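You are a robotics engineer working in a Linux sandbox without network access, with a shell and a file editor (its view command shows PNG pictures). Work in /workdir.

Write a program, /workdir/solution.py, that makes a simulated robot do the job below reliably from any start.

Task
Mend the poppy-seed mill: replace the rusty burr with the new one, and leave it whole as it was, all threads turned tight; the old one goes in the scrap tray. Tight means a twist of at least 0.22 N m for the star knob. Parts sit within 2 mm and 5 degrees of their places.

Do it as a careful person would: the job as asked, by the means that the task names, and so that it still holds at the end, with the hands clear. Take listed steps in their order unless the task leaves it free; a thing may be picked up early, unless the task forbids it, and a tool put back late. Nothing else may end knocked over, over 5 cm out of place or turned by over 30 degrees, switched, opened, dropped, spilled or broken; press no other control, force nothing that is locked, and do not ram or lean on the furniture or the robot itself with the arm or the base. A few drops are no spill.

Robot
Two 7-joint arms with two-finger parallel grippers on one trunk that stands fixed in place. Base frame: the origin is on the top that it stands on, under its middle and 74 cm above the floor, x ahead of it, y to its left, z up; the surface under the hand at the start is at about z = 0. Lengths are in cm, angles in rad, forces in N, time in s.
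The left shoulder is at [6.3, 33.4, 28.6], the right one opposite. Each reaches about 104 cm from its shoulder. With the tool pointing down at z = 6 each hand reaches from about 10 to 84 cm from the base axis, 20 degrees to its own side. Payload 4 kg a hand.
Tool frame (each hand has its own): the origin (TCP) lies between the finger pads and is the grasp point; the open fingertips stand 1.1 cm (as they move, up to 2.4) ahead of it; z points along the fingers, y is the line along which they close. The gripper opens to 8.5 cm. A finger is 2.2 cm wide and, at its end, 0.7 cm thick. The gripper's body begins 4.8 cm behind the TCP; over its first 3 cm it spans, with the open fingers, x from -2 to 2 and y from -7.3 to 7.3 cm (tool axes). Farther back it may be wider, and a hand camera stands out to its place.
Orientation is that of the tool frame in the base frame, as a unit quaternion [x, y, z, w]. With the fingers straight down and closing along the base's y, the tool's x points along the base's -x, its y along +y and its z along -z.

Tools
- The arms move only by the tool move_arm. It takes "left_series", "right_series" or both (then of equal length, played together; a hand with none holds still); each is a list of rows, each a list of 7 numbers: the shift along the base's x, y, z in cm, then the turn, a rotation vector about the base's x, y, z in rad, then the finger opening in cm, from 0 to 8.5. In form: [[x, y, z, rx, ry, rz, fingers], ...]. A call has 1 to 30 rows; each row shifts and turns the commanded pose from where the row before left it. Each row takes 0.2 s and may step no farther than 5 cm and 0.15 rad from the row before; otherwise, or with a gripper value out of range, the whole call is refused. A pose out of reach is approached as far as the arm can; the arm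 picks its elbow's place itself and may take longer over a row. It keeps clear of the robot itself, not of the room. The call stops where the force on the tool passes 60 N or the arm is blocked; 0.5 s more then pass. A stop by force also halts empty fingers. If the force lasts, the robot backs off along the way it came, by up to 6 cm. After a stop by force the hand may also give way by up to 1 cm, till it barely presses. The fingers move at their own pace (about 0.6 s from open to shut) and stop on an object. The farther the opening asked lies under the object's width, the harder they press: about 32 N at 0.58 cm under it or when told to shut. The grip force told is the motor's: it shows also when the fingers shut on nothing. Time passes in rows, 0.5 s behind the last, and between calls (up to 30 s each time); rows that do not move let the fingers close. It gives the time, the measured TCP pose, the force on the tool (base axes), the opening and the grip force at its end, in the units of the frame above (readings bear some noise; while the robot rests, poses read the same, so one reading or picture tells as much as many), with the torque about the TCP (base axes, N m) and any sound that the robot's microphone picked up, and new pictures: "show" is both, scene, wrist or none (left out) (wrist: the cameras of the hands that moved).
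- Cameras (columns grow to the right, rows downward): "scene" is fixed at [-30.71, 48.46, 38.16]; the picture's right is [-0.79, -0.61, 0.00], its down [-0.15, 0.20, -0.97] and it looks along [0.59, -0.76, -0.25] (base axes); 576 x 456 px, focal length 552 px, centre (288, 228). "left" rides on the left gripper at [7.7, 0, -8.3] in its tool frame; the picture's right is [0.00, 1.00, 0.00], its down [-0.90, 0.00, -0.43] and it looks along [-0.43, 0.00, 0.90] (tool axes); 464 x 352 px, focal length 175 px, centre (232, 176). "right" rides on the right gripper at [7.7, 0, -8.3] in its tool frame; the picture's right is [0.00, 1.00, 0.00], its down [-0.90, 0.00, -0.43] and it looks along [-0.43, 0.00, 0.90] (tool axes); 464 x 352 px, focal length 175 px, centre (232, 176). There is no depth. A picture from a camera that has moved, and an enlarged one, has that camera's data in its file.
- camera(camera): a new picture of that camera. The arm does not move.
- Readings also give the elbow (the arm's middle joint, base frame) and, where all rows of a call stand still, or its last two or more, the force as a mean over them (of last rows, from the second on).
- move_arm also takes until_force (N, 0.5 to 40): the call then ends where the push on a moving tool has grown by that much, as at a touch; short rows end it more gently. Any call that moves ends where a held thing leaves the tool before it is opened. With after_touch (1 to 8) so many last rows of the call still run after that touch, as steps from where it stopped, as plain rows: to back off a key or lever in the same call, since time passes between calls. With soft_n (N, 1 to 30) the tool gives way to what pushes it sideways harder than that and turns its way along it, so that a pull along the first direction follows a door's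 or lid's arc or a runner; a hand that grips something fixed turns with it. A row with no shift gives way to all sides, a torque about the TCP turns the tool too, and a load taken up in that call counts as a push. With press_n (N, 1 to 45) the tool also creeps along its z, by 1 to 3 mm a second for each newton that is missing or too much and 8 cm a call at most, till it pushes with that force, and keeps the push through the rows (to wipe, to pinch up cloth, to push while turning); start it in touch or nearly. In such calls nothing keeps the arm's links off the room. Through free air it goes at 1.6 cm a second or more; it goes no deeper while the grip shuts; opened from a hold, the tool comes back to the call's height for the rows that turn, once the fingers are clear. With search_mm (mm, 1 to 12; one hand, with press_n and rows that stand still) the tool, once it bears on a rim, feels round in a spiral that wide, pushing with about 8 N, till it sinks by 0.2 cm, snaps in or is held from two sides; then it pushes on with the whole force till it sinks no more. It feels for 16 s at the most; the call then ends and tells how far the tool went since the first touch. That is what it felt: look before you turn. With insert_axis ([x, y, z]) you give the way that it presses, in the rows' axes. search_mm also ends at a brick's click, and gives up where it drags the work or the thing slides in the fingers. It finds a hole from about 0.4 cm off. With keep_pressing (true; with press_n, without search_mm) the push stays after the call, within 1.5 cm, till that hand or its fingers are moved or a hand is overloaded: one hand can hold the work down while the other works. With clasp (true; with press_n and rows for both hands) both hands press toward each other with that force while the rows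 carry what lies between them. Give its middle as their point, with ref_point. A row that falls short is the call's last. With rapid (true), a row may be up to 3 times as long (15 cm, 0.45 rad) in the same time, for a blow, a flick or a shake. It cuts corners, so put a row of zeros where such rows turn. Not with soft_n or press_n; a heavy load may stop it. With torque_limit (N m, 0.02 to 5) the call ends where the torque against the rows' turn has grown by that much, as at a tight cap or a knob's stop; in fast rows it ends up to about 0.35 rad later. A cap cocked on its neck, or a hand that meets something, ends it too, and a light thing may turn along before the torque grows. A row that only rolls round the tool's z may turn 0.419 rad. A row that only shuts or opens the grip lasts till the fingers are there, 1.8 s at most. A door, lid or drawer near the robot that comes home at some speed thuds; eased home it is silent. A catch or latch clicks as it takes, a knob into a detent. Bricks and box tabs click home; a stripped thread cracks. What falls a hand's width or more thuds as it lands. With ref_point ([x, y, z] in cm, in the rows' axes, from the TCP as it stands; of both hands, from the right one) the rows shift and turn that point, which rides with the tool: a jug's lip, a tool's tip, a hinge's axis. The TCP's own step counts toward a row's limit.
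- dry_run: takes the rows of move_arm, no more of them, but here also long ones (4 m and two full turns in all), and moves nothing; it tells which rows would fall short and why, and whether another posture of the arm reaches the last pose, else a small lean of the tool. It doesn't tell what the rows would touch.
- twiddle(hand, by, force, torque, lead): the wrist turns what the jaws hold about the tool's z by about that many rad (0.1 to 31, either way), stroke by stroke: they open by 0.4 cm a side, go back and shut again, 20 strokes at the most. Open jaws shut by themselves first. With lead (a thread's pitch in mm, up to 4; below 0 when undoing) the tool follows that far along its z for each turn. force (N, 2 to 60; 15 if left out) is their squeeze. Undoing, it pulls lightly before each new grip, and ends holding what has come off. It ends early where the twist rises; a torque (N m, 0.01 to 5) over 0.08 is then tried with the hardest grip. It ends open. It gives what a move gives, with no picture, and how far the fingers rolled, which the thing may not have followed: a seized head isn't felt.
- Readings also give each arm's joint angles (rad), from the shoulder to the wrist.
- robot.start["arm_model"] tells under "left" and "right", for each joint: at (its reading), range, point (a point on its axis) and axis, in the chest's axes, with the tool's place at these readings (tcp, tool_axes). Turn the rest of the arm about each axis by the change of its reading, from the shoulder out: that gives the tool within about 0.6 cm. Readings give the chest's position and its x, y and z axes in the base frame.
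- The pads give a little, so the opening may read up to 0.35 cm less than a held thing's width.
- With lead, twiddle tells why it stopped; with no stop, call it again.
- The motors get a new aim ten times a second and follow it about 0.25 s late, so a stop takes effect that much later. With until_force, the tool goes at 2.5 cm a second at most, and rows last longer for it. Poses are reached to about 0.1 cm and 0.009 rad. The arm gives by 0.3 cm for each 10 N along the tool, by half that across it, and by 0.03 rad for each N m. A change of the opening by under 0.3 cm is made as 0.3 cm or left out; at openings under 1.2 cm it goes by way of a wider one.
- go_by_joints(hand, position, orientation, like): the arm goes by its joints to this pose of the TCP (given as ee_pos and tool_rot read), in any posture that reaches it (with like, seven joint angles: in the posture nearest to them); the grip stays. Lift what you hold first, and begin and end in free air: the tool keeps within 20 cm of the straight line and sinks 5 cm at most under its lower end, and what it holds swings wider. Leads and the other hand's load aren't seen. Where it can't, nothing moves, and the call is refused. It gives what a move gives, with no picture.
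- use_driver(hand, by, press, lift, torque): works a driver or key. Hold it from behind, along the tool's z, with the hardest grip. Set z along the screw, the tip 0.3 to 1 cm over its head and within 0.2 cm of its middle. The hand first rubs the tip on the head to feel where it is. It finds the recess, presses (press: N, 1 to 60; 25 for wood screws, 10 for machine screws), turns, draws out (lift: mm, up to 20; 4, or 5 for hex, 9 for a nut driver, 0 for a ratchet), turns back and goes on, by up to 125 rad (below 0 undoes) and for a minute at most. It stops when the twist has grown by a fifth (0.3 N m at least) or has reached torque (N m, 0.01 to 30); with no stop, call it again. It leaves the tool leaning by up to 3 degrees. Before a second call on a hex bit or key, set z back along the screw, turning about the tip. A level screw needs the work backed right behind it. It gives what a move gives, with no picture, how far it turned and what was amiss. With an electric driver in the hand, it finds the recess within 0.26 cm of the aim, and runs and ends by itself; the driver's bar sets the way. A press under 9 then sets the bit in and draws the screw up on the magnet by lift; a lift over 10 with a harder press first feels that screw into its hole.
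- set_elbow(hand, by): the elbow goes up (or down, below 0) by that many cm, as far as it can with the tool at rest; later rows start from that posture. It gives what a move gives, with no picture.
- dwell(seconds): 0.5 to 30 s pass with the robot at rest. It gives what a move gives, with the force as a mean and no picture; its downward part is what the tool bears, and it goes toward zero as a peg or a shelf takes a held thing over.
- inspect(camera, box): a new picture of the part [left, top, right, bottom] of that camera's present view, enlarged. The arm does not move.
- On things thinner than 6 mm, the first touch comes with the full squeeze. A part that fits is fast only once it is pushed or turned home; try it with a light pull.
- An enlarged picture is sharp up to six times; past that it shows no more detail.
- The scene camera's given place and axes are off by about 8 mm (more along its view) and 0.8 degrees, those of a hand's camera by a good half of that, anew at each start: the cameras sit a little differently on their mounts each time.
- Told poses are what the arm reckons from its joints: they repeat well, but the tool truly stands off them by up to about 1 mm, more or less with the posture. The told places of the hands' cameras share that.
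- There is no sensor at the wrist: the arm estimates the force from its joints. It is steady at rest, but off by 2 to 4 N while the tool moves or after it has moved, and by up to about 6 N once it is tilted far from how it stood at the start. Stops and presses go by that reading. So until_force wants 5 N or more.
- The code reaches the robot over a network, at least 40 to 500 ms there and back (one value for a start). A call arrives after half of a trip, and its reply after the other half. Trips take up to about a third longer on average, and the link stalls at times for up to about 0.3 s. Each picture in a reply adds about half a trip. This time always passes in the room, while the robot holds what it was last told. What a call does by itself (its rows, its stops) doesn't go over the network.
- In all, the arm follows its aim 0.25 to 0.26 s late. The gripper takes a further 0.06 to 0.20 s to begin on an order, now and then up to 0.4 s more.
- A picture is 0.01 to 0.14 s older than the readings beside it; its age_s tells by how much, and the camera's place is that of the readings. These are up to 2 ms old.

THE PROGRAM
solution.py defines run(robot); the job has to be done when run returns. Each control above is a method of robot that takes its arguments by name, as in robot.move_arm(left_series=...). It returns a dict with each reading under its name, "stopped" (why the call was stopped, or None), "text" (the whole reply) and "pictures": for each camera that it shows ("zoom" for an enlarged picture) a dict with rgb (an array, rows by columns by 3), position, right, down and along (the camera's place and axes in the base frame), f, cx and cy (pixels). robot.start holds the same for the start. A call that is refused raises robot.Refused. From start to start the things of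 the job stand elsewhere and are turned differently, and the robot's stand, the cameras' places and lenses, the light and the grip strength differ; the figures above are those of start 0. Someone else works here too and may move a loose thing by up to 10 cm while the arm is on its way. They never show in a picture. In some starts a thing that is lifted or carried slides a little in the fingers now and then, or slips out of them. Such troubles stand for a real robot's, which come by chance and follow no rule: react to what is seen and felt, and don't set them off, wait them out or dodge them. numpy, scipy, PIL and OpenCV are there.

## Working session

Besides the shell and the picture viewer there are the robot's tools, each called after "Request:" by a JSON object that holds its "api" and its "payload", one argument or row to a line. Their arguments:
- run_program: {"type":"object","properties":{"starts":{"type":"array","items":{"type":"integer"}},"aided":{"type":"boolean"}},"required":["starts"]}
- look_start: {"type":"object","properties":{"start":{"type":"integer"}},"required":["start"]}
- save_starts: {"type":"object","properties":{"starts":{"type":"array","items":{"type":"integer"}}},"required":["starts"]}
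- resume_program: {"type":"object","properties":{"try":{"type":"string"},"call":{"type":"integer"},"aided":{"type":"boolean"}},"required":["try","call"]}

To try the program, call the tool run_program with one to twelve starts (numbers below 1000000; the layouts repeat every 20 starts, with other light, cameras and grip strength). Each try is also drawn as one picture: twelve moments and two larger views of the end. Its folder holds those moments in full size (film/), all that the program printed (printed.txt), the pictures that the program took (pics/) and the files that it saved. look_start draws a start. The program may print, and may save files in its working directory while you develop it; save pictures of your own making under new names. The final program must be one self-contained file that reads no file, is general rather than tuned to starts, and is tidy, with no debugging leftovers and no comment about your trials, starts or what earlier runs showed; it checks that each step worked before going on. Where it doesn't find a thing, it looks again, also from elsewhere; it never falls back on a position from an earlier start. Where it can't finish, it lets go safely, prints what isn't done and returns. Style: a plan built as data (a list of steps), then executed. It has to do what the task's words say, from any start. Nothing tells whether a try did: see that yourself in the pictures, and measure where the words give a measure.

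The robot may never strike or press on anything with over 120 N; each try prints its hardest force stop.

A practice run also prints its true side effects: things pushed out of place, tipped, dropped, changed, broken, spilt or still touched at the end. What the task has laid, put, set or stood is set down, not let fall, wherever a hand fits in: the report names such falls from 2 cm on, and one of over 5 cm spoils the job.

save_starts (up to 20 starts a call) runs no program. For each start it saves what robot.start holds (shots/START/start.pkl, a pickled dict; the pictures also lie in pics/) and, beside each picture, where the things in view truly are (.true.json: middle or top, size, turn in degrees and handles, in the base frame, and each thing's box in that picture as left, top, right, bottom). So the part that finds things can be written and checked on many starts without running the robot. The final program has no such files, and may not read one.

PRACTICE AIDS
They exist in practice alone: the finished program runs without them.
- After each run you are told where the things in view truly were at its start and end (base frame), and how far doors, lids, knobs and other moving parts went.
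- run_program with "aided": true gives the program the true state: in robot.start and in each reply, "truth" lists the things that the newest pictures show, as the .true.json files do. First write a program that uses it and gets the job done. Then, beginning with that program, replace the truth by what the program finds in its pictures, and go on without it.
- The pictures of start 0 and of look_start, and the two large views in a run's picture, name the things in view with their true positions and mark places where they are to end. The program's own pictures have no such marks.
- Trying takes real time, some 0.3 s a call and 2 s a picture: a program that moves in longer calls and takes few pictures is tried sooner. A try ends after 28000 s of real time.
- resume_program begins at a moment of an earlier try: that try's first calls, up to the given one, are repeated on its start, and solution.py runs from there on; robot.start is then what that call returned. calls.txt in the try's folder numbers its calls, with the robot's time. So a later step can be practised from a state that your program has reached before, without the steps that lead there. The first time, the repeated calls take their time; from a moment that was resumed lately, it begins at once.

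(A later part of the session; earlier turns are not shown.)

```bash
cd /workdir; ls; ls my my/src; wc -l my/src/*; cat my/src/00_head.py my/src/10_kin.py my/src/20_room.py
```

```text
my
pics
runs
shots
solution.py
start0
my:
a.png
aided_job.py
b.png
build.sh
data.py
dev.py
dev2.py
exp_side.py
exp_slip.py
exp_tq.py
fake.py
kin_test.py
mk.sh
mont.py
old
ov.py
plan_test.py
runs
scenes0.png
scenes1.png
src
st.py
summ.py
sv.py
t_cal.py
t_col.py
t_model.py
t_prop.py
vt.py
xlib.py

my/src:
00_head.py
10_kin.py
20_room.py
40_shapes.py
41_models.py
42_arm.py
50_view.py
52_fit.py
54_bench.py
56_eye.py
58_crew.py
60_job.py
   12 my/src/00_head.py
  129 my/src/10_kin.py
  126 my/src/20_room.py
  128 my/src/40_shapes.py
   91 my/src/41_models.py
  105 my/src/42_arm.py
  101 my/src/50_view.py
  141 my/src/52_fit.py
  120 my/src/54_bench.py
  166 my/src/56_eye.py
   91 my/src/58_crew.py
  470 my/src/60_job.py
 1680 total
"""Mends the poppy-seed mill: takes it apart, scraps the rusty burr, and builds it up with the new one."""
from contextlib import suppress
from dataclasses import dataclass, replace
from functools import cached_property
from operator import attrgetter, itemgetter

import cv2
import numpy as np
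from scipy import ndimage
from scipy.optimize import least_squares
from scipy.spatial.transform import Rotation


# ---------------------------------------------------------------- geometry of the robot
# A pose is [x, y, z, heading, lean]: the hand camera stands on the heading's side of the
# tool, and the fingers point down, leaning toward the heading.

UP = np.array([0.0, 0.0, 1.0])
LINK_RADIUS = 5.0
HAND_BALLS = np.array([  # tool x, y, z, radius
    [0, 0, -7, 3.2], [0, 5.2, -6, 2.2], [0, -5.2, -6, 2.2], [0, 0, -11, 4.3], [0, 0, -16, 4.8],
    [8.6, 0, -10, 3.0], [-4.6, 0, -12, 2.6], [5.2, 2.5, -18, 3.0], [5.2, -2.5, -18, 3.0]])
MAST_RODS = [((0, 0, 0), (0, 0, 6), 5.0), ((5.5, 0, 10), (-8, 0, 10), 3.3), ((1, 0, 10), (-14, 0, 75), 2.5)]


def tool_axes(poses):
    """Rotation matrices (tool to base) of poses."""
    heading, lean = poses[..., 3], poses[..., 4, None]
    ahead = np.stack([np.cos(heading), np.sin(heading), 0 * heading], -1)
    x = ahead * np.cos(lean) + UP * np.sin(lean)
    z = ahead * np.sin(lean) - UP * np.cos(lean)
    return np.stack([x, np.cross(z, x), z], -1)


def pose_of(place, axes):
    x, y, z = axes.T
    return np.array([*place, np.arctan2(y[0], -y[1]), np.arctan2(x[2], -z[2])])


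def pose_at(place, heading, lean=0.0, point=(0, 0, 0)):
    """The pose(s) that bring a point of the tool frame to a place."""
    pose = np.stack(np.broadcast_arrays(*np.asarray(place, float).T, heading, lean), -1).astype(float)
    pose[..., :3] -= tool_axes(pose) @ np.asarray(point, float)
    return pose


def raised(pose, by):
    return pose + by * np.array([0, 0, 1.0, 0, 0])


def at_height(pose, z):
    pose = np.array(pose)
    pose[..., 2] = z
    return pose


def wrap(angle, period=2 * np.pi):
    return (angle + period / 2) % period - period / 2


def unit(vector):
    return vector / np.linalg.norm(vector, axis=-1, keepdims=True)


def flat(heading):
    return np.array([np.cos(heading), np.sin(heading), 0.0])


def tip_ahead(width):
    """How far the fingertips stand ahead of the TCP at an opening."""
    return np.interp(width, (0, 3.4, 5.6, 8.5), (2.4, 2.2, 1.9, 1.1))


def finger_balls(width):
    return [(0, side * (width / 2 + out), z, radius)
            for side in (-1, 1) for out, z, radius in ((0.3, tip_ahead(width) - 1.0, 1.0), (1.3, -2.0, 1.6))]


def rod_balls(start, end, radius, count):
    """Balls (x, y, z, radius) strung between two points."""
    share = np.linspace(0, 1, count)[:, None]
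    centres = np.asarray(start, float)[..., None, :] * (1 - share) + np.asarray(end, float)[..., None, :] * share
    return np.concatenate([centres, np.full(centres.shape[:-1] + (1,), radius)], -1)


class Chain:
    """Kinematics of one arm, for many postures at once."""

    def __init__(self, model, chest):
        self.zero = np.array(model["at"])
        self.low, self.high = np.array(model["range"]).T
        self.points = np.array(model["point"]) + chest
        self.axes = unit(np.array(model["axis"]))
        self.tcp = np.array(model["tcp"]) + chest
        self.tool = np.array(model["tool_axes"]).T
        self.skew = np.cross(np.eye(3), self.axes[:, None, :])

    def forward(self, joints):
        """TCP, tool axes, joint points and joint axes."""
        turn = np.tile(np.eye(3), (len(joints), 1, 1))
        shift = np.zeros((len(joints), 3))
        points, axes = [], []
        for k, skew in enumerate(self.skew):
            points.append(turn @ self.points[k] + shift)
            axes.append(turn @ self.axes[k])
            angle = (joints[:, k] - self.zero[k])[:, None, None]
            turn = turn @ (np.eye(3) + np.sin(angle) * skew + (1 - np.cos(angle)) * (skew @ skew))
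            shift = points[-1] - turn @ self.points[k]
        return turn @ self.tcp + shift, turn @ self.tool, np.stack(points, 1), np.stack(axes, 1)

    def step(self, joints, poses):
        """The least joint motion toward nearby poses, and how dexterous the arm is there."""
        goal = tool_axes(poses)
        for _ in range(2):
            tcp, tool, points, axes = self.forward(joints)
            error = np.concatenate([(poses[:, :3] - tcp) / 100, np.cross(tool, goal, axis=1).sum(2) / 2], 1)
            columns = np.concatenate([np.cross(axes, tcp[:, None] - points) / 100, axes], 2)
            gram = columns.transpose(0, 2, 1) @ columns + 1e-5 * np.eye(6)
            joints = joints + np.clip(columns @ np.linalg.solve(gram, error[..., None]), -0.5, 0.5)[..., 0]
        return joints, np.sqrt(np.linalg.det(gram))

    def easy_postures(self, place):
        """Postures far from the joints' limits with the fingers straight down at a place, and their poses."""
        bearing = np.arctan2(*(place - self.points[0])[1::-1])
        joints = np.array([[swing - bearing, 0.5, -swing, 1.0, 0, 1.6, 0] for swing in (-0.9, 0, 0.9)])
        poses = pose_at(place, [pose_of(place, axes)[3] for axes in self.forward(joints)[1]])
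        for _ in range(6):
            joints, _ = self.step(joints, poses)
        return joints, poses

    def balls(self, joints, tips):
        """Balls that cover the arm beyond its shoulder, the hand, and last the `tips` (balls of the tool frame)."""
        tcp, tool, points, _ = self.forward(joints)
        hand = np.array([*HAND_BALLS, *tips])
        centres = tcp[:, None] + hand[:, :3] @ tool.transpose(0, 2, 1)
        radii = np.broadcast_to(hand[:, 3:], centres.shape[:2] + (1,))
        return np.concatenate([
            rod_balls(points[:, 2], points[:, 3], LINK_RADIUS, 4),
            rod_balls(points[:, 3], points[:, 5], LINK_RADIUS, 7),
            rod_balls(points[:, 5], points[:, 6], LINK_RADIUS, 4),
            np.concatenate([centres, radii], 2)], 1)


# ---------------------------------------------------------------- finding a way through the room

ROOM_CORNER = np.array([-40, -75, 0])
ROOM_SHAPE = (125, 150, 60)  # cells of 1 cm
CELLS = np.stack(np.indices(ROOM_SHAPE[:2]), -1) + ROOM_CORNER[:2]


class Room:
    """Clearances from a height map, from balls of the robot, and from the things of the job."""

    def __init__(self, heights, balls):
        levels = np.arange(ROOM_SHAPE[2])
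        taken = levels < heights[..., None]
        for x, y, z, radius in balls:
            across = ((CELLS - (x, y)) ** 2).sum(-1)
            near = across < radius ** 2
            taken[near] |= across[near][:, None] + (levels - z) ** 2 < radius ** 2
        self.distance = ndimage.distance_transform_edt(~taken).astype(np.float32) - 0.5

    def gaps(self, balls, posts):
        """The gap round each ball; posts are upright cylinders (x, y, radius, top)."""
        index = np.moveaxis(balls[..., :3] - ROOM_CORNER, -1, 0)
        gaps = ndimage.map_coordinates(self.distance, index, order=1, mode="nearest")
        low = balls[..., 2] < max((top for *_, top in posts), default=0) + 10
        x, y, z, _ = balls[low].T
        for post_x, post_y, radius, top in posts:
            out = np.maximum(np.hypot(x - post_x, y - post_y) - radius, 0)
            gaps[low] = np.minimum(gaps[low], np.hypot(out, np.maximum(z - top, 0)))
        return gaps - balls[..., 3]


@dataclass
class Stop:
    """A place that a hand is to visit, with the choices that it has there."""

    poses: np.ndarray        # choice, step, pose; the first step is in free air
    tips: list               # balls of the fingers and of what they carry, in the tool frame
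    posts: list              # to keep clear of on the way there
    work_posts: list = ()    # to keep clear of in the later steps
    extra_cost: np.ndarray = 0.0


@dataclass
class Route:
    cost: float
    joints: np.ndarray       # at its end
    pose: np.ndarray
    fresh_start: tuple = ()  # the joints and pose that the arm goes to first, if any
    way: np.ndarray = None   # the poses that lead to the first stop


class Planner:
    """Rehearses the arm's motion through a list of stops and keeps the choices that go best."""

    BEAM = 8
    CRUISE_HEIGHTS = (0.0, 16.0, 27.0, 36.0)

    def __init__(self, chain, room):
        self.chain, self.room = chain, room

    def best(self, routes, stops):
        """The cheapest way for any of the routes to go on through the stops, or None."""
        for stop in stops:
            routes = self.extend(routes, stop)
            if not routes:
                return None
        return routes[0]

    def extend(self, routes, stop):
        extra_cost = np.broadcast_to(stop.extra_cost, len(stop.poses))
        options, ways, cost = [], [], []
        for route in routes:
            for choice, poses in enumerate(stop.poses):
                short = wrap(poses[0, 3] - route.pose[3])
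                lowest = max(route.pose[2], poses[0, 2])
                for turn in (short, short - np.copysign(2 * np.pi, short)):
                    steps = poses + [0, 0, 0, route.pose[3] + turn - poses[0, 3], 0]
                    for height in {max(lowest, height) for height in self.CRUISE_HEIGHTS}:
                        options.append((route, choice))
                        ways.append([route.pose, at_height(route.pose, height), at_height(steps[0], height), *steps])
                        cost.append(route.cost + extra_cost[choice] + 0.08 * abs(turn) + 0.04 * (height - lowest))
        ways, cost, joints = np.array(ways), np.array(cost), np.array([route.joints for route, _ in options])
        for leg in range(ways.shape[1] - 1):
            alive = np.isfinite(cost)
            if not alive.any():
                return []
            joints[alive], strain = self.rehearse(joints[alive], ways[alive, leg], ways[alive, leg + 1], stop, leg > 2)
            cost[alive] += strain
        kept = {}
        for k in np.argsort(cost)[:np.isfinite(cost).sum()]:
            route, choice = options[k]
            way = ways[k, 1:4] if route.way is None else route.way
            kept.setdefault((choice, round(joints[k, 6])),
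                            replace(route, cost=cost[k], joints=joints[k], pose=ways[k, -1], way=way))
        return list(kept.values())[:self.BEAM]

    def rehearse(self, joints, start, end, stop, at_work):
        """The postures after a straight leg, and its strain: infinite where it can't be done."""
        span = np.abs(end - start)
        count = int(np.ceil(max(np.linalg.norm(span[:, :3], axis=1).max() / 3.0, span[:, 3:].max() / 0.2)))
        joints, strain = joints.copy(), np.zeros(len(joints))
        first_margin, first_gap = self.slack(joints, stop, at_work)
        for share in np.linspace(0, 1, count + 1)[1:]:
            going = np.isfinite(strain) & span.any(1)
            if not going.any():
                break
            after, dexterity = self.chain.step(joints[going], (start + share * (end - start))[going])
            margin, gap = self.slack(after, stop, at_work)
            here = (np.maximum(1 - margin / 0.3, 0).max(1) ** 2 + np.maximum(1 - gap / 5, 0) ** 2
                    + np.maximum(1 - dexterity / 0.04, 0) ** 2)
            barred = ((margin < np.minimum(0.04, first_margin[going] - 0.03)).any(1)
                      | (gap < np.minimum(0.5, first_gap[going] - 0.3))
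                      | (dexterity < 0.006) | (np.abs(after - joints[going]).max(1) > 0.6))
            joints[going], strain[going] = after, np.where(barred, np.inf, np.maximum(strain[going], here))
        return joints, strain

    def slack(self, joints, stop, at_work):
        """How far each joint is from its limit, and the least gap; the tips may come closer than the rest."""
        balls = self.chain.balls(joints, stop.tips)
        gaps = self.room.gaps(balls, stop.work_posts if at_work else stop.posts)
        body = slice(-len(stop.tips))
        gaps[:, body] = np.minimum(gaps[:, body], balls[:, body, 2] - balls[:, body, 3])
        gaps[:, body.stop:] += 1.0 if at_work else 0.0
        return np.minimum(joints - self.chain.low, self.chain.high - joints), gaps.min(1)
```

```bash
cd /workdir; cat my/src/40_shapes.py my/src/41_models.py my/src/42_arm.py
```

```text
# ---------------------------------------------------------------- shapes of the things

@dataclass(frozen=True)
class Frame:
    """Where a thing is: the middle of its underside, and its axes as columns."""

    place: np.ndarray
    axes: np.ndarray

    @staticmethod
    def at(place, heading=0.0, tilt=0.0, spin=0.0):
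        return Frame(np.asarray(place, float), Rotation.from_euler("ZYZ", [heading, tilt, spin]).as_matrix())

    @property
    def heading(self):
        return np.arctan2(self.axes[1, 0], self.axes[0, 0])

    @property
    def tilt(self):
        return np.arccos(np.clip(self.axes[2, 2], -1, 1))

    def outer(self, points):
        return np.asarray(points, float) @ self.axes.T + self.place

    def inner(self, points):
        return (points - self.place) @ self.axes

    def times(self, other):
        return Frame(self.outer(other.place), self.axes @ other.axes)

    def inverse(self):
        return Frame(-self.place @ self.axes, self.axes.T)

    def moved(self, shift, turn=(0, 0, 0), about=(0, 0, 0)):
        """Shifted and turned along the base's axes, the turn being about a point of its own."""
        axes = Rotation.from_rotvec(turn).as_matrix() @ self.axes
        return Frame(self.place + shift + (self.axes - axes) @ about, axes)


def ring(radius, z, lobes=0.0):
    """A closed round edge; `lobes` is the depth of six notches in it."""
    angle = np.arange(62) * np.pi / 30
    radius = radius - lobes * np.sin(3 * angle) ** 2
    return np.column_stack([radius * np.cos(angle), radius * np.sin(angle), z + 0 * angle])


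def line(start, end, count=16):
    return np.linspace(start, end, count + 2)


def square(half_x, half_y, z, corner):
    """The four straight edges of a rectangle with rounded corners."""
    return ([line((s * half_x, corner - half_y, z), (s * half_x, half_y - corner, z)) for s in (-1, 1)]
            + [line((corner - half_x, s * half_y, z), (half_x - corner, s * half_y, z)) for s in (-1, 1)])


class Shape:
    """A solid of turned sections (colour, outline in radius and z) and blocks (colour, low, high corner),
    with the edges that show in a picture."""

    CELL = 0.04

    def __init__(self, sections=(), blocks=(), edges=(), period=0.0):
        self.blocks = [(colour, np.array(low), np.array(high)) for colour, low, high in blocks]
        self.period = period
        self.edges = list(edges)
        self.walls = np.array([[*a, *b] for _, outline in sections for a, b in zip(outline, outline[1:])
                               if abs(a[1] - b[1]) > 0.7]).reshape(-1, 4)
        self.filled = np.zeros((500, 200), np.uint8)
        for _, outline in sections:
            cv2.fillPoly(self.filled, [np.round(np.array(outline) / self.CELL).astype(np.int32)], 1)
        self.filled = cv2.erode(self.filled, np.ones((3, 3), np.uint8))
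        self.filled[0] = 0
        self.skin, self.colours = self.paint(sections)
        self.middle = (self.skin.min(0) + self.skin.max(0)) / 2
        self.reach = np.linalg.norm(self.skin - self.middle, axis=1).max()

    def paint(self, sections, count=900):
        """Points strewn evenly over the surface, and their colours."""
        random = np.random.default_rng(0)
        faces = []
        for colour, outline in sections:
            for a, b in zip(np.array(outline), np.array(outline[1:])):
                radius, z = (a + random.random((count, 1)) * (b - a)).T
                angle = random.random(count) * 2 * np.pi
                points = np.column_stack([radius * np.cos(angle), radius * np.sin(angle), z])
                faces.append((np.pi * (a[0] + b[0]) * np.linalg.norm(b - a), colour, points))
        for colour, low, high in self.blocks:
            for axis in range(3):
                points = low + random.random((count, 3)) * (high - low)
                points[:, axis] = random.choice([low[axis], high[axis]], count)
                faces.append((2 * np.prod(np.delete(high - low, axis)), colour, points))
        total = sum(area for area, _, _ in faces)
        faces = [(colour, points[:int(count * area / total) + 1]) for area, colour, points in faces]
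        return np.concatenate([p for _, p in faces]), np.concatenate([[c] * len(p) for c, p in faces])

    def contains(self, points):
        row = np.clip(points[..., 2] / self.CELL + 0.5, 0, self.filled.shape[0] - 1).astype(int)
        column = np.minimum(np.hypot(points[..., 0], points[..., 1]) / self.CELL + 0.5, self.filled.shape[1] - 1)
        inside = self.filled[row, column.astype(int)] > 0
        for _, low, high in self.blocks:
            inside |= ((points > low + self.CELL) & (points < high - self.CELL)).all(-1)
        return inside

    def hides(self, points, eye):
        """Which points it hides from an eye; all in its own frame."""
        way = unit(eye - points)
        ahead = ((self.middle - points) * way).sum(1)
        miss = ((self.middle - points) ** 2).sum(1) - ahead ** 2
        near = (miss < self.reach ** 2) & (ahead > -self.reach)
        half = np.sqrt(self.reach ** 2 - miss[near])
        last = np.minimum(ahead[near] + half, np.linalg.norm(eye - points[near], axis=1))
        steps = np.linspace(np.maximum(ahead[near] - half, 0.1), last, int(self.reach * 14), axis=1)
        hidden = np.zeros(len(points), bool)
        hidden[near] = self.contains(points[near, None] + steps[..., None] * way[near, None]).any(1)
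        return hidden

    def contour(self, eye):
        """Points and directions of its edges, and of the outlines of its round walls as an eye sees them."""
        edges = list(self.edges)
        for r0, z0, r1, z1 in self.walls:
            cosine = (r0 + (r1 - r0) * (eye[2] - z0) / (z1 - z0)) / (np.hypot(*eye[:2]) + 1e-6)
            for side in (-1, 1) if abs(cosine) < 0.9 else ():
                out = flat(np.arctan2(eye[1], eye[0]) + side * np.arccos(cosine))
                edges.append(line(r0 * out + z0 * UP, r1 * out + z1 * UP, 5))
        return (np.concatenate([edge[1:-1] for edge in edges]),
                np.concatenate([unit(edge[2:] - edge[:-2]) for edge in edges]))


def burr_shape(cone, faces):
    return Shape(
        sections=[(faces, [(0.45, 0.2), (0.45, 0), (2.8, 0), (2.8, 0.2)]),
                  (cone, [(0.45, 0.1), (2.8, 0.1), (2.8, 1.1), (1.3, 2.7), (0.45, 2.7)]),
                  (faces, [(0.45, 2.6), (1.3, 2.6), (1.2, 2.8), (0.45, 2.8)])],
        edges=[ring(1.2, 2.8), ring(0.44, 2.8), ring(2.79, 1.1), ring(2.79, 0)])


NEW_SHAPE, OLD_SHAPE = burr_shape("mirror", "grey"), burr_shape("rust", "rust")
MILL_SHAPE = Shape(
    sections=[("red", [(0, 2.0), (5.7, 2.0), (5.6, 2.7), (3.6, 3.1), (3.6, 4.7), (0, 4.7)]),
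              ("mirror", [(0, 4.6), (5.0, 4.6), (5.79, 5.97), (5.46, 5.97), (4.9, 4.93), (0, 4.93)]),
              ("red", [(0, 4.9), (2.0, 4.9), (2.0, 7.2), (0, 7.2)]),
              ("mirror", [(0, 7.2), (0.4, 7.2), (0.4, 17.7), (0.3, 17.8), (0, 17.8)])],
    blocks=[("wood", (-7.4, -7.4, 0.4), (7.4, 7.4, 1.7))],
    edges=[ring(5.79, 5.97), ring(5.46, 5.97), ring(4.9, 4.93), ring(2.0, 7.2), ring(0.3, 17.8),
           *square(7.47, 7.47, 1.7, 0.8)],
    period=np.pi / 2)
HOPPER_SHAPE = Shape(
    sections=[("red", [(2.9, 0), (3.58, 0), (3.58, 2.0), (2.3, 2.2), (1.8, 2.2), (2.9, 0)]),
              ("mirror", [(1.9, 2.2), (2.3, 2.2), (4.3, 5.15), (3.97, 5.15), (1.9, 2.2)]),
              ("red", [(0.45, 1.8), (1.0, 1.8), (1.0, 7.55), (0.45, 7.55)])],
    blocks=[("red", (0.9, -0.64, 5.5), (9.3, 0.64, 5.9)), ("wood", (7.6, -0.9, 5.9), (9.4, 0.9, 9.6))],
    edges=[ring(4.3, 5.15), ring(3.97, 5.15), ring(1.0, 7.5), ring(0.47, 7.52), ring(3.58, 0.2),
           line((1.5, 0.66, 5.85), (7, 0.66, 5.85), 30), line((1.5, -0.66, 5.85), (7, -0.66, 5.85), 30)],
    period=2 * np.pi)
COLLAR_SHAPE = Shape(
    sections=[("brass", [(0.45, 0), (1.3, 0), (1.3, 1.2), (0.45, 1.2)])],
    edges=[ring(1.3, 1.11), ring(0.45, 1.15), ring(1.3, 0.08), ring(0.45, 0.05)])
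KNOB_SHAPE = Shape(
    sections=[("black", [(0.4, 0), (1.0, 0), (1.0, 1.0), (1.55, 1.1), (1.65, 1.3), (1.65, 1.7), (1.65, 2.2),
                         (1.35, 2.5), (0, 2.5)])],
    edges=[ring(1.5, 2.5, 0.2), ring(1.79, 2.18, 0.23), ring(1.79, 1.3, 0.23), ring(1.0, 0.05)],
    period=np.pi / 3)
TRAY_SHAPE = Shape(
    blocks=[("grey", (-5.5, -4.75, 0), (5.5, 4.75, 0.4))],
    edges=square(5.75, 5.0, 2.2, 1.3),
    period=np.pi)


def hand_shape(width):
    """The parts of a gripper that its camera sees, in the tool frame."""
    blocks = [("grey", (-2.4, -4.5, -7), (2.4, 4.5, -4.6))]
    for half, thick, back, short in ((1.25, 1.0, -1.8, -0.1), (1.5, 2.2, -3, 1.6), (2.2, 5.0, -6, 3.6)):
        front = tip_ahead(width) - short
        blocks += [("grey", (-half, width / 2 - 0.1, back), (half, width / 2 + thick, front)),
                   ("grey", (-half, -width / 2 - thick, back), (half, 0.1 - width / 2, front))]
    return Shape(blocks=blocks)


@dataclass(frozen=True, eq=False)
class Thing:
    name: str
    shape: Shape
    bulk: tuple          # balls (x, y, z, radius) that cover it
    patch: tuple         # what it looks like from afar: colour, height, radius
    rests: tuple = ()    # how it may lie when it has toppled: tilt and spin, in degrees

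    def balls(self, frame):
        return [(*frame.outer(ball[:3]), ball[3]) for ball in self.bulk]


@dataclass(frozen=True, eq=False)
class Part(Thing):
    seat: float = 0.0    # the height of its underside on the mill
    mouth: float = 0.0   # how far up in it the bore begins
    waist: tuple = ()    # where it is taken: height, width, and how far the fingertips reach below that
    belt: tuple = ()     # the height and width at which it is taken when it has toppled
    lean: float = 0.0    # of the hand, so that the spindle passes in front of the gripper's body


SPINDLE_TOP = 17.8
THREAD_PITCH = 1.25  # mm
TRAY_FLOOR, BOARD_TOP, DISH_FLOOR = 0.4, 1.7, 4.9
BURR = dict(bulk=[(0, 0, 0.8, 2.6)], seat=7.2, waist=(0.55, 5.6, 0.85), belt=(0.55, 5.6), lean=np.radians(41),
            rests=[(133, 0), (180, 0), (90, 0)])
MILL = Thing("mill", MILL_SHAPE, patch=("wood", 1.7, 8.5),
             bulk=[(0, 0, -5.8, 7.5), *((x, y, -1.3, 3.0) for x in (-4.8, 4.8) for y in (-4.8, 4.8)),
                   (0, 0, 0.2, 5.8), (0, 0, 5.2, 2.0), (0, 0, 17.3, 0.5)])
TRAY = Thing("scrap tray", TRAY_SHAPE, patch=("grey", 1.0, 5.0),
             bulk=[(x, y, 1.6, 0.6) for wall in TRAY_SHAPE.edges for x, y, _ in wall[1::5]])
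KNOB = Part("star knob", KNOB_SHAPE, [(0, 0, 1.0, 1.8)], ("black", 1.8, 1.6), seat=17.0, waist=(1.75, 3.4, 1.05),
            belt=(1.75, 3.4), rests=[(tilt, spin) for tilt in (55, 90, 180) for spin in (0, 30)])
COLLAR = Part("brass collar", COLLAR_SHAPE, [(0, 0, 0.5, 1.3)], ("brass", 0.9, 1.3), seat=15.8,
              waist=(0.6, 2.6, 0.45), belt=(0.6, 2.6), rests=[(90, 0)])
HOPPER = Part("hopper", HOPPER_SHAPE, [(0, 0, 3.0, 4.3), (5.5, 0, 5.2, 1.3), (8.5, 0, 8.0, 1.6)], ("red", 3.5, 4.3),
              seat=8.2, mouth=1.8, waist=(6.6, 1.9, 1.5), belt=(1.0, 7.1), rests=[(82, -60), (82, 60)])
OLD_BURR = Part("rusty burr", OLD_SHAPE, patch=("rust", 1.6, 2.6), **BURR)
NEW_BURR = Part("new burr", NEW_SHAPE, patch=("grey", 2.2, 2.0), **BURR)


# ---------------------------------------------------------------- driving an arm

class Trouble(Exception):
    """A step didn't go as it should."""


def tool_frame(pose):
    return Frame(pose[:3], tool_axes(pose))


class Arm:
    """One arm: its latest readings, the pose that it was last told, and its motions."""

    MAX_ROWS = 30
    OPEN = 8.5

    def __init__(self, robot, name):
        self.robot, self.name = robot, name
        self.chain = Chain(robot.start["arm_model"][name], np.array(robot.start["chest position"]))
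        self.shoulder = self.chain.points[0] * (1, 1, 0)
        self.side = np.sign(self.shoulder[1])
        self.opening = self.OPEN
        self.note(robot.start)
        self.aim = self.tool

    def note(self, reply):
        self.joints = np.array(reply[f"{self.name}_joint angles"])
        self.tool = Frame(np.array(reply[f"{self.name}_ee_pos"]),
                          Rotation.from_quat(reply[f"{self.name}_tool_rot"]).as_matrix())
        self.force = np.array(reply[f"{self.name}_ft_force"])
        self.width = reply[f"{self.name}_gripper_width"]
        self.squeeze = reply[f"{self.name}_finger_force"]
        self.stopped = reply["stopped"]

    @property
    def pose(self):
        return pose_of(self.aim.place, self.aim.axes)

    @property
    def holds(self):
        return self.opening == 0 and self.width > 0.8 and self.squeeze > 5

    def follow(self, way, pace=3.0, turn_pace=0.13, **options):
        """Goes through poses whose headings run on from the present one; tells whether it got there."""
        poses = [self.pose]
        for goal in way:
            start = poses[-1]
            count = max(np.linalg.norm(goal[:3] - start[:3]) / pace, np.linalg.norm(goal[3:] - start[3:]) / turn_pace)
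            if count > 0.01 or len(way) == 1:
                poses.extend(np.linspace(start, goal, max(1, int(np.ceil(count - 1e-6))) + 1)[1:])
        return all(self.play(np.array(poses[first:first + self.MAX_ROWS]), **options)
                   for first in range(1, len(poses), self.MAX_ROWS))

    def play(self, poses, **options):
        """Makes one call with a row for each pose. Raises Trouble where the load is lost."""
        held = self.holds
        places = np.vstack([self.aim.place, poses[:, :3]])
        axes = np.concatenate([self.aim.axes[None], tool_axes(poses)])
        turns = Rotation.from_matrix(axes[1:] @ axes[:-1].transpose(0, 2, 1)).as_rotvec()
        rows = np.column_stack([np.diff(places, axis=0), turns, np.full(len(poses), self.opening)])
        self.note(self.robot.move_arm(**{f"{self.name}_series": rows.tolist()}, **options))
        if not self.stopped and "press_n" not in options and np.linalg.norm(self.tool.place - places[-1]) > 1.0:
            self.stopped = "it fell short"
        self.aim = self.tool if self.stopped or "press_n" in options else Frame(places[-1], axes[-1])
        if held and (not self.holds or "left the tool" in (self.stopped or "")):
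            raise Trouble("it slipped out of the fingers")
        return not self.stopped

    def move_to(self, pose, **options):
        heading = self.pose[3]
        return self.follow([np.array([*pose[:3], heading + wrap(pose[3] - heading), pose[4]])], **options)

    def rise(self, by, **options):
        return self.follow([raised(self.pose, by)], **options)

    def settle_at(self, pose, point=(0, 0, 0)):
        """Goes to a nearby pose in free air, and corrects what the readings show to be left at a point of the tool."""
        arrived = self.move_to(pose, pace=1.0)
        for _ in range(3):
            if not arrived or np.linalg.norm((self.tool.outer(point) - self.aim.outer(point)) * (1, 1, 0.5)) < 0.05:
                break
            turn = Rotation.from_matrix(self.tool.axes @ self.aim.axes.T).as_rotvec()
            self.aim = self.aim.moved(0.6 * (self.tool.place - self.aim.place), 0.6 * turn)
            arrived = self.move_to(pose)
        return arrived

    def set_fingers(self, opening):
        self.opening = opening
        self.note(self.robot.move_arm(**{f"{self.name}_series": [[0, 0, 0, 0, 0, 0, opening]]}))

    def twiddle(self, **options):
        self.note(self.robot.twiddle(hand=self.name, **options))
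        self.aim = self.tool
        self.opening = 0.0 if self.squeeze > 5 else self.width

    def go_by_joints(self, joints, pose):
        orientation = Rotation.from_matrix(tool_axes(pose)).as_quat()
        self.note(self.robot.go_by_joints(hand=self.name, position=pose[:3].tolist(), orientation=orientation.tolist(),
                                          like=joints.tolist()))
        self.aim = self.tool

    def dwell(self, seconds):
        self.note(self.robot.dwell(seconds=seconds))
```

```bash
cd /workdir; cat my/src/50_view.py my/src/52_fit.py my/src/54_bench.py
```

```text
# ---------------------------------------------------------------- pictures

FAINT_EDGE = 0.035  # change of colour for each pixel, as a share of the brightness

COLOURS = {  # ranges of greenness, warmth and lightness, as logarithms of ratios to the table's colour
    "table": ((-0.05, 0.07), (-0.1, 0.1), (-1.1, 0.7)),
    "wood": ((-0.16, 0.04), (0.14, 0.55), (-1.6, 0.7)),
    "brass": ((-0.03, 1.0), (0.22, 2.0), (-2.5, 1.0)),
    "red": ((-1.5, -0.2), (0.1, 1.5), (-3.0, 0.5)),
    "rust": ((-0.55, -0.11), (0.2, 0.8), (-3.0, 0.5)),
    "grey": ((-0.25, -0.06), (-0.16, 0.14), (-1.3, 1.5)),
    "black": ((-0.3, 0.0), (-0.2, 0.2), (-4.0, -0.35))}


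class View:
    """A picture, and its camera in the base frame."""

    def __init__(self, picture, mount, table_colour, blockers):
        self.smooth = cv2.GaussianBlur(picture["rgb"].astype(np.float32), (0, 0), 0.8)
        self.table_colour = table_colour
        self.told = Frame(np.array(picture["position"]), np.array([picture[k] for k in ("right", "down", "along")]).T)
        self.focal, self.centre = picture["f"], np.array([picture["cx"], picture["cy"]]) - 0.5
        self.size = np.array(self.smooth.shape[1::-1])
        self.blockers = blockers
        self.remount(mount)

    def remount(self, mount):
        """Corrects the camera's told place by a shift and a turn along its own axes."""
        self.camera = self.told.times(Frame(mount[:3], Rotation.from_rotvec(mount[3:]).as_matrix()))

    def pixels(self, points):
        seen = self.camera.inner(points)
        return self.centre + self.focal * seen[..., :2] / np.maximum(seen[..., 2:], 0.1)

    def scale(self, points):
        """Pixels for each cm at these points."""
        return self.focal / np.maximum(self.camera.inner(points)[..., 2], 0.1)

    def covers(self, pixels, margin=3):
        return ((pixels > margin) & (pixels < self.size - 1 - margin)).all(-1)

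    def shows(self, points, solids=()):
        """Which points lie in the picture with nothing known in front of them."""
        shown = self.covers(self.pixels(points))
        for shape, frame in (*solids, *self.blockers):
            shown[shown] = ~shape.hides(frame.inner(points[shown]), frame.inner(self.camera.place))
        return shown

    def contour(self, solids):
        """The edges of solids that should show: points, and their normals in the picture."""
        points, ways = [], []
        for shape, frame in solids:
            own_points, own_ways = shape.contour(frame.inner(self.camera.place))
            points.append(frame.outer(own_points))
            ways.append(own_ways @ frame.axes.T)
        points, ways = np.concatenate(points), np.concatenate(ways)
        shown = self.shows(points, solids)
        along = self.pixels(points[shown] + 0.01 * ways[shown]) - self.pixels(points[shown])
        return points[shown], unit(along[:, ::-1] * (1, -1) + 1e-9)

    @staticmethod
    def sample(image, pixels):
        """Values of an image at a two-dimensional array of pixels."""
        return cv2.remap(image, pixels.astype(np.float32), None, cv2.INTER_LINEAR, borderMode=cv2.BORDER_REPLICATE)

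    @cached_property
    def colours(self):
        """For each colour's name, how well each pixel has it (0 to 1)."""
        red, green, blue = np.log((self.smooth + 3) / (self.table_colour + 3)).transpose(2, 0, 1)
        tones = green - (red + blue) / 2, (red - blue) / 2, (red + green + blue) / 3
        return {name: np.prod([np.clip(0.5 + np.minimum(tone - low, high - tone) / soft, 0, 1)
                               for tone, (low, high), soft in zip(tones, ranges, (0.04, 0.06, 0.3))], 0, np.float32)
                for name, ranges in COLOURS.items()}

    def colour_at(self, name, points):
        """How well a two-dimensional array of points shows a colour; 0 outside the picture."""
        pixels = self.pixels(points)
        return self.sample(self.colours[name], pixels) * self.covers(pixels, 0)

    @cached_property
    def grain(self):
        """The direction of edges (cosine and sine of twice its angle), fading where they are faint."""
        light = self.smooth.mean(2, keepdims=True) + 25
        across, down = (cv2.Scharr(self.smooth, -1, *order, scale=1 / 32) / light for order in ((1, 0), (0, 1)))
        xx, yy, xy = (across ** 2).sum(2), (down ** 2).sum(2), (across * down).sum(2)
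        strongest = cv2.dilate(xx + yy, np.ones((5, 5))) + FAINT_EDGE ** 2
        return np.dstack([xx - yy, 2 * xy]) / strongest[..., None]

    def edges_near(self, pixels, normals, spread):
        """How far along its normal the best edge lies from each pixel, and how clear it is (0 to 1)."""
        steps = np.arange(-(count := int(5 * spread) + 6), count + 1) / 2
        profile = self.sample(self.smooth, pixels[:, None] + steps[:, None] * normals[:, None])
        slope = np.linalg.norm(ndimage.gaussian_filter1d(profile, 1.2, axis=1, order=1), axis=2) * 2
        clear = slope / (profile.mean(2) + 25)
        peak = (slope[:, 1:-1] > slope[:, :-2]) & (slope[:, 1:-1] >= slope[:, 2:])
        best = (peak * np.sqrt(clear[:, 1:-1]) * np.exp(-0.5 * (steps[1:-1] / spread) ** 2)).argmax(1) + 1
        rows = np.arange(len(pixels))
        before, at, after = (slope[rows, best + k] for k in (-1, 0, 1))
        offsets = steps[best] + np.clip((after - before) / (4 * at - 2 * before - 2 * after + 1e-6), -1, 1) / 2
        return offsets, peak[rows, best - 1] * clear[rows, best] ** 2 / (clear[rows, best] ** 2 + FAINT_EDGE ** 2)

# ---------------------------------------------------------------- fitting shapes to pictures
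# A body is a list of (shape, frame) that stand together, the frames being relative to the body's.

class Hidden(Trouble):
    """Too little of a thing shows in a picture."""


def placed(body, frame):
    return [(shape, frame.times(own)) for shape, own in body]


class Match:
    """The edges found in a view near where a body's edges should show."""

    WORTH = 25  # how many independent measurements they count as

    def __init__(self, view, body, frame, spread):
        points, self.normals = view.contour(placed(body, frame))
        if len(points) < 20:
            raise Hidden("too little of it shows")
        self.view, self.points = view, frame.inner(points)
        pixels, scale = view.pixels(points), view.scale(points)
        spread = max(spread * np.median(scale), 1.2)
        self.offsets, self.clear = view.edges_near(pixels, self.normals, spread)
        self.found = pixels + self.offsets[:, None] * self.normals
        self.noise = np.hypot(0.4, 0.025 * scale)
        self.outlier = np.maximum(0.6 * spread, self.noise)

    def misfits(self, frame):
        gaps = ((self.view.pixels(frame.outer(self.points)) - self.found) * self.normals).sum(1)
        return np.arctan(gaps / self.outlier) * self.outlier / self.noise * np.sqrt(self.clear * self.WORTH / len(gaps))

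    @property
    def quality(self):
        return np.mean(self.clear * np.exp(-0.5 * (self.offsets / (2 * self.noise)) ** 2))


def refine(view, body, start, leeway, expected=None, spread=0.3):
    """The frame near `start` at which the body's edges fit best, and how well (0 to 1).

    `leeway` tells how far it may plausibly be from the expected frame: along and about the base's axes.
    """
    expected, leeway, about = expected or start, np.maximum(leeway, 1e-5), body[0][0].middle * UP
    change = np.concatenate([start.outer(about) - expected.outer(about),
                             Rotation.from_matrix(start.axes @ expected.axes.T).as_rotvec()]) / leeway

    def frame_of(change):
        return expected.moved(*np.split(change * leeway, 2), about)

    for share in (1, 0.6, 0.4, 0.3, 0.3):
        try:
            match = Match(view, body, frame_of(change), spread * share)
        except Hidden:
            return start, 0.0
        change = least_squares(lambda c: np.concatenate([match.misfits(frame_of(c)), c]), change, max_nfev=8).x
    return frame_of(change), match.quality


def colour_score(view, body, frame, shifts):
    """The share of the body's surface that shows its own colour, for each shift of its frame."""
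    solids = placed(body, frame)
    points = np.concatenate([own.outer(shape.skin) for shape, own in solids])
    names = np.concatenate([shape.colours for shape, _ in solids])
    every = np.flatnonzero(names != "mirror")[::2 * len(solids)]
    shown = every[view.shows(points[every], solids)]
    total = sum(view.colour_at(name, points[shown][names[shown] == name] + shifts[:, None]).sum(1)
                for name in set(names[shown]))
    return total / max(len(shown), 1) + np.zeros(len(shifts))


def edge_score(view, body, frame, shifts, blur):
    """How well the body's edges run along the picture's, for each shift of its frame."""
    points, normals = view.contour(placed(body, frame))
    if len(points) < 20:
        return np.zeros(len(shifts))
    grain = cv2.GaussianBlur(view.grain, (0, 0), max(blur * np.median(view.scale(points)), 0.5))
    twice = np.column_stack([normals[:, 0] ** 2 - normals[:, 1] ** 2, 2 * normals[:, 0] * normals[:, 1]])
    pixels = view.pixels(points + shifts[:, None])
    return ((view.sample(grain, pixels) * twice).sum(2) * view.covers(pixels)).mean(1)


def recognise(view, body, guesses, shifts, leeway):
    """The best fit that grows from any of the guessed frames with any of the shifts, and its merit (0 to 1)."""
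    leads = []
    for guess in guesses:
        scores = edge_score(view, body, guess, shifts, 0.06) + 0.3 * colour_score(view, body, guess, shifts)
        leads.append((scores.max(), guess.moved(shifts[scores.argmax()])))
    fits = [(0.0, guesses[0])]
    for _, lead in sorted(leads, key=itemgetter(0), reverse=True)[:1 + len(guesses) // 20]:
        frame, quality = refine(view, body, lead, leeway, spread=0.15)
        fits.append((quality * min(1.0, 0.3 + 1.4 * colour_score(view, body, frame, np.zeros((1, 3)))[0]), frame))
    return max(fits, key=itemgetter(0))[::-1]


def likely_places(view, thing, count, near=None):
    """Places on the table where a patch of a thing's colour lies with table around it."""
    colour, height, radius = thing.patch
    step = min(radius / 4, 0.5)
    cells = np.stack(np.meshgrid(np.arange(-10, 80, step), np.arange(-70, 70, step), [height], indexing="ij"), -1)[:, :, 0]
    apart = np.linalg.norm(level_shifts(1.7 * radius + 2, step), axis=1)
    apart = apart.reshape(int(np.sqrt(len(apart))), -1)

    def share(name, area):
        return cv2.filter2D(view.colour_at(name, cells).astype(np.float32), -1, area / area.sum())

    around = (apart > 1.4 * radius + 1) & (apart < 1.7 * radius + 2)
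    scores = (share(colour, apart < radius) - 0.7 * share(colour, around)) * (0.15 + share("table", around))
    if near is not None:
        scores *= 1 + np.exp(-(np.linalg.norm(cells[..., :2] - near.place[:2], axis=-1) / 15) ** 2)
    peaks = np.argwhere((scores == ndimage.maximum_filter(scores, int(3 * radius / step))) & (scores > 0.05))
    return [cells[i, j] * (1, 1, 0) for i, j in sorted(peaks, key=lambda peak: -scores[tuple(peak)])[:count]]


def level_shifts(reach, step):
    across = np.arange(-round(reach / step), round(reach / step) + 1) * step
    return np.stack(np.meshgrid(across, across, [0.0]), -1).reshape(-1, 3)


def calibrate(views, body, frames):
    """The mount of a hand's camera that makes several views of one upright body agree."""
    leeway = np.array([0.5] * 3 + [0.01] * 3 + [1.0, 1.0, 0.1] + [0.05] * (3 * len(views)))
    start = Frame.at(np.mean([frame.place for frame in frames], 0) * (1, 1, 0), frames[0].heading)

    def frames_of(change):
        change = change * leeway
        for view in views:
            view.remount(change[:6])
        return [start.moved(sway + (*change[6:8], 0), UP * change[8]) for sway in change[9:].reshape(-1, 3)]

    def misfits(change):
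        return np.concatenate([match.misfits(frame) for match, frame in zip(matches, frames_of(change))] + [change])

    change = np.zeros(len(leeway))
    for spread in (0.1, 0.1, 0.06):
        matches = [Match(view, body, frame, spread) for view, frame in zip(views, frames)]
        for match in matches:
            match.outlier = match.outlier * (1 if change.any() else 10)
        change = least_squares(misfits, change, max_nfev=10).x
        frames = frames_of(change)
    return change[:6] * leeway[:6], min(Match(view, body, frame, 0.06).quality for view, frame in zip(views, frames))


# ---------------------------------------------------------------- what is known of the table

TALLEST = 27       # what hasn't been seen yet is taken to stand this high
TOPPLED = 0.35     # a part that leans by more than this doesn't stand
ORIGIN = Frame.at((0, 0, 0))


class Bench:
    """Where the things of the job are, and how high anything else may stand."""

    def __init__(self):
        self.places = {part: (MILL, Frame.at(part.seat * UP)) for part in (OLD_BURR, HOPPER, COLLAR, KNOB)}
        self.last_seen = {}
        self.tops = np.full(ROOM_SHAPE[:2], TALLEST)

    def carrier(self, thing):
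        """The mill or the arm that a thing rides on, if any."""
        return self.places.get(thing, (None,))[0]

    def knows(self, thing):
        return thing in self.places and (self.carrier(thing) is not MILL or MILL in self.places)

    def frame_of(self, carrier):
        return ORIGIN if carrier is None else self.frame(MILL) if carrier is MILL else carrier.tool

    def own_frame(self, thing):
        """Where a thing is on its carrier."""
        return self.places[thing][1]

    def frame(self, thing):
        return self.frame_of(self.carrier(thing)).times(self.own_frame(thing))

    def put(self, thing, frame, carrier=None):
        if carrier is None:
            self.tops[np.linalg.norm(CELLS - frame.place[:2], axis=-1) < 1.3 * thing.patch[2] + 2.5] = 0
            if frame.tilt < TOPPLED:
                frame = Frame.at((*frame.place[:2], self.floor(frame.place) * isinstance(thing, Part)), frame.heading)
        self.places[thing] = carrier, self.frame_of(carrier).inverse().times(frame)

    def lose(self, thing):
        if self.knows(thing):
            self.last_seen[thing] = self.frame(thing)
        self.places.pop(thing, None)

    def whereabouts(self, thing):
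        """Where a thing is or was last, if it has ever been seen."""
        return self.frame(thing) if self.knows(thing) else self.last_seen.get(thing)

    def with_riders(self, thing):
        return [thing, *(part for part in self.places if self.carrier(part) is thing)]

    def body(self, thing):
        return [(thing.shape, ORIGIN), *((part.shape, self.own_frame(part)) for part in self.with_riders(thing)[1:])]

    def others(self, but):
        return [thing for thing in self.places if thing not in but and self.knows(thing)]

    def solids(self, but):
        return [(thing.shape, self.frame(thing)) for thing in self.others(but)]

    def posts(self, but=()):
        """Upright cylinders round all that isn't in a hand."""
        return [(x, y, radius, z + radius) for thing in self.others(but) if self.carrier(thing) in (None, MILL)
                for x, y, z, radius in thing.balls(self.frame(thing))]

    def floor(self, place):
        """The height at which a loose part lies at a place."""
        for thing, half_x, half_y, height in ((TRAY, 5.5, 4.75, TRAY_FLOOR), (MILL, 7.5, 7.5, BOARD_TOP)):
            if self.knows(thing) and (np.abs(self.frame(thing).inner(place)[:2]) < (half_x, half_y)).all():
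                return DISH_FLOOR if thing is MILL and np.hypot(*self.frame(MILL).inner(place)[:2]) < 5.5 else height
        return 0.0

    def stands_free(self, part):
        frame = self.frame(part)
        return self.carrier(part) is None and frame.tilt < TOPPLED and self.floor(frame.place) == 0

    def in_tray(self, part):
        return self.carrier(part) is None and self.floor(self.frame(part).outer(part.shape.middle)) == TRAY_FLOOR

    def carve(self, view):
        """Nothing stands as high as a point through which the bare table shows."""
        bare = cv2.erode(view.colours["table"], np.ones((3, 3)))
        for level in range(TALLEST):
            pixels = view.pixels(np.dstack([CELLS, np.full(ROOM_SHAPE[:2], level)]))
            free = (view.sample(bare, pixels) > 0.6) & view.covers(pixels)
            self.tops[free] = np.minimum(self.tops[free], level)

    def table(self):
        """The cells of the table: the least rectangle round the bare part."""
        labels, count = ndimage.label(ndimage.binary_opening(self.tops == 0, iterations=2))
        if count == 0:
            return np.ones(ROOM_SHAPE[:2], bool)
        bare = np.argwhere(labels == np.bincount(labels[labels > 0]).argmax())
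        corners = cv2.boxPoints(cv2.minAreaRect(bare[:, ::-1].astype(np.float32)))
        return cv2.fillConvexPoly(np.zeros(ROOM_SHAPE[:2], np.uint8), np.round(corners).astype(np.int32), 1) > 0

    def heights(self):
        return self.tops * self.table()

    def free_spots(self, part, awkwardness, count=5):
        """Places near the mill where a part can stand with room round it, and how unhandy each is."""
        room = ndimage.distance_transform_edt(self.tops == 0)
        for thing in self.others([part]):
            spare = 4.0 if thing in (NEW_BURR, TRAY) else 0.0
            for x, y, _, radius in thing.balls(self.frame(thing)):
                room = np.minimum(room, np.linalg.norm(CELLS - (x, y), axis=-1) - radius - spare)
        cost = (awkwardness + 0.03 * np.linalg.norm(CELLS - self.frame(MILL).place[:2], axis=-1)
                + 0.2 * np.maximum(1.3 * part.patch[2] + 4 - room, 0)
                + 0.1 * np.maximum(14 - ndimage.distance_transform_edt(self.table()), 0))
        cost[room < part.patch[2] + 1.5] = np.inf
        spots, costs = [], []
        while len(spots) < count and np.isfinite(cost.min()):
            spots.append(np.append(CELLS.reshape(-1, 2)[cost.argmin()], 0.0))
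            costs.append(cost.min())
            cost[np.linalg.norm(CELLS - spots[-1][:2], axis=-1) < 8] = np.inf
        if not spots:
            raise Trouble(f"there is no room for the {part.name}")
        return np.array(spots), np.array(costs) - costs[0]
```

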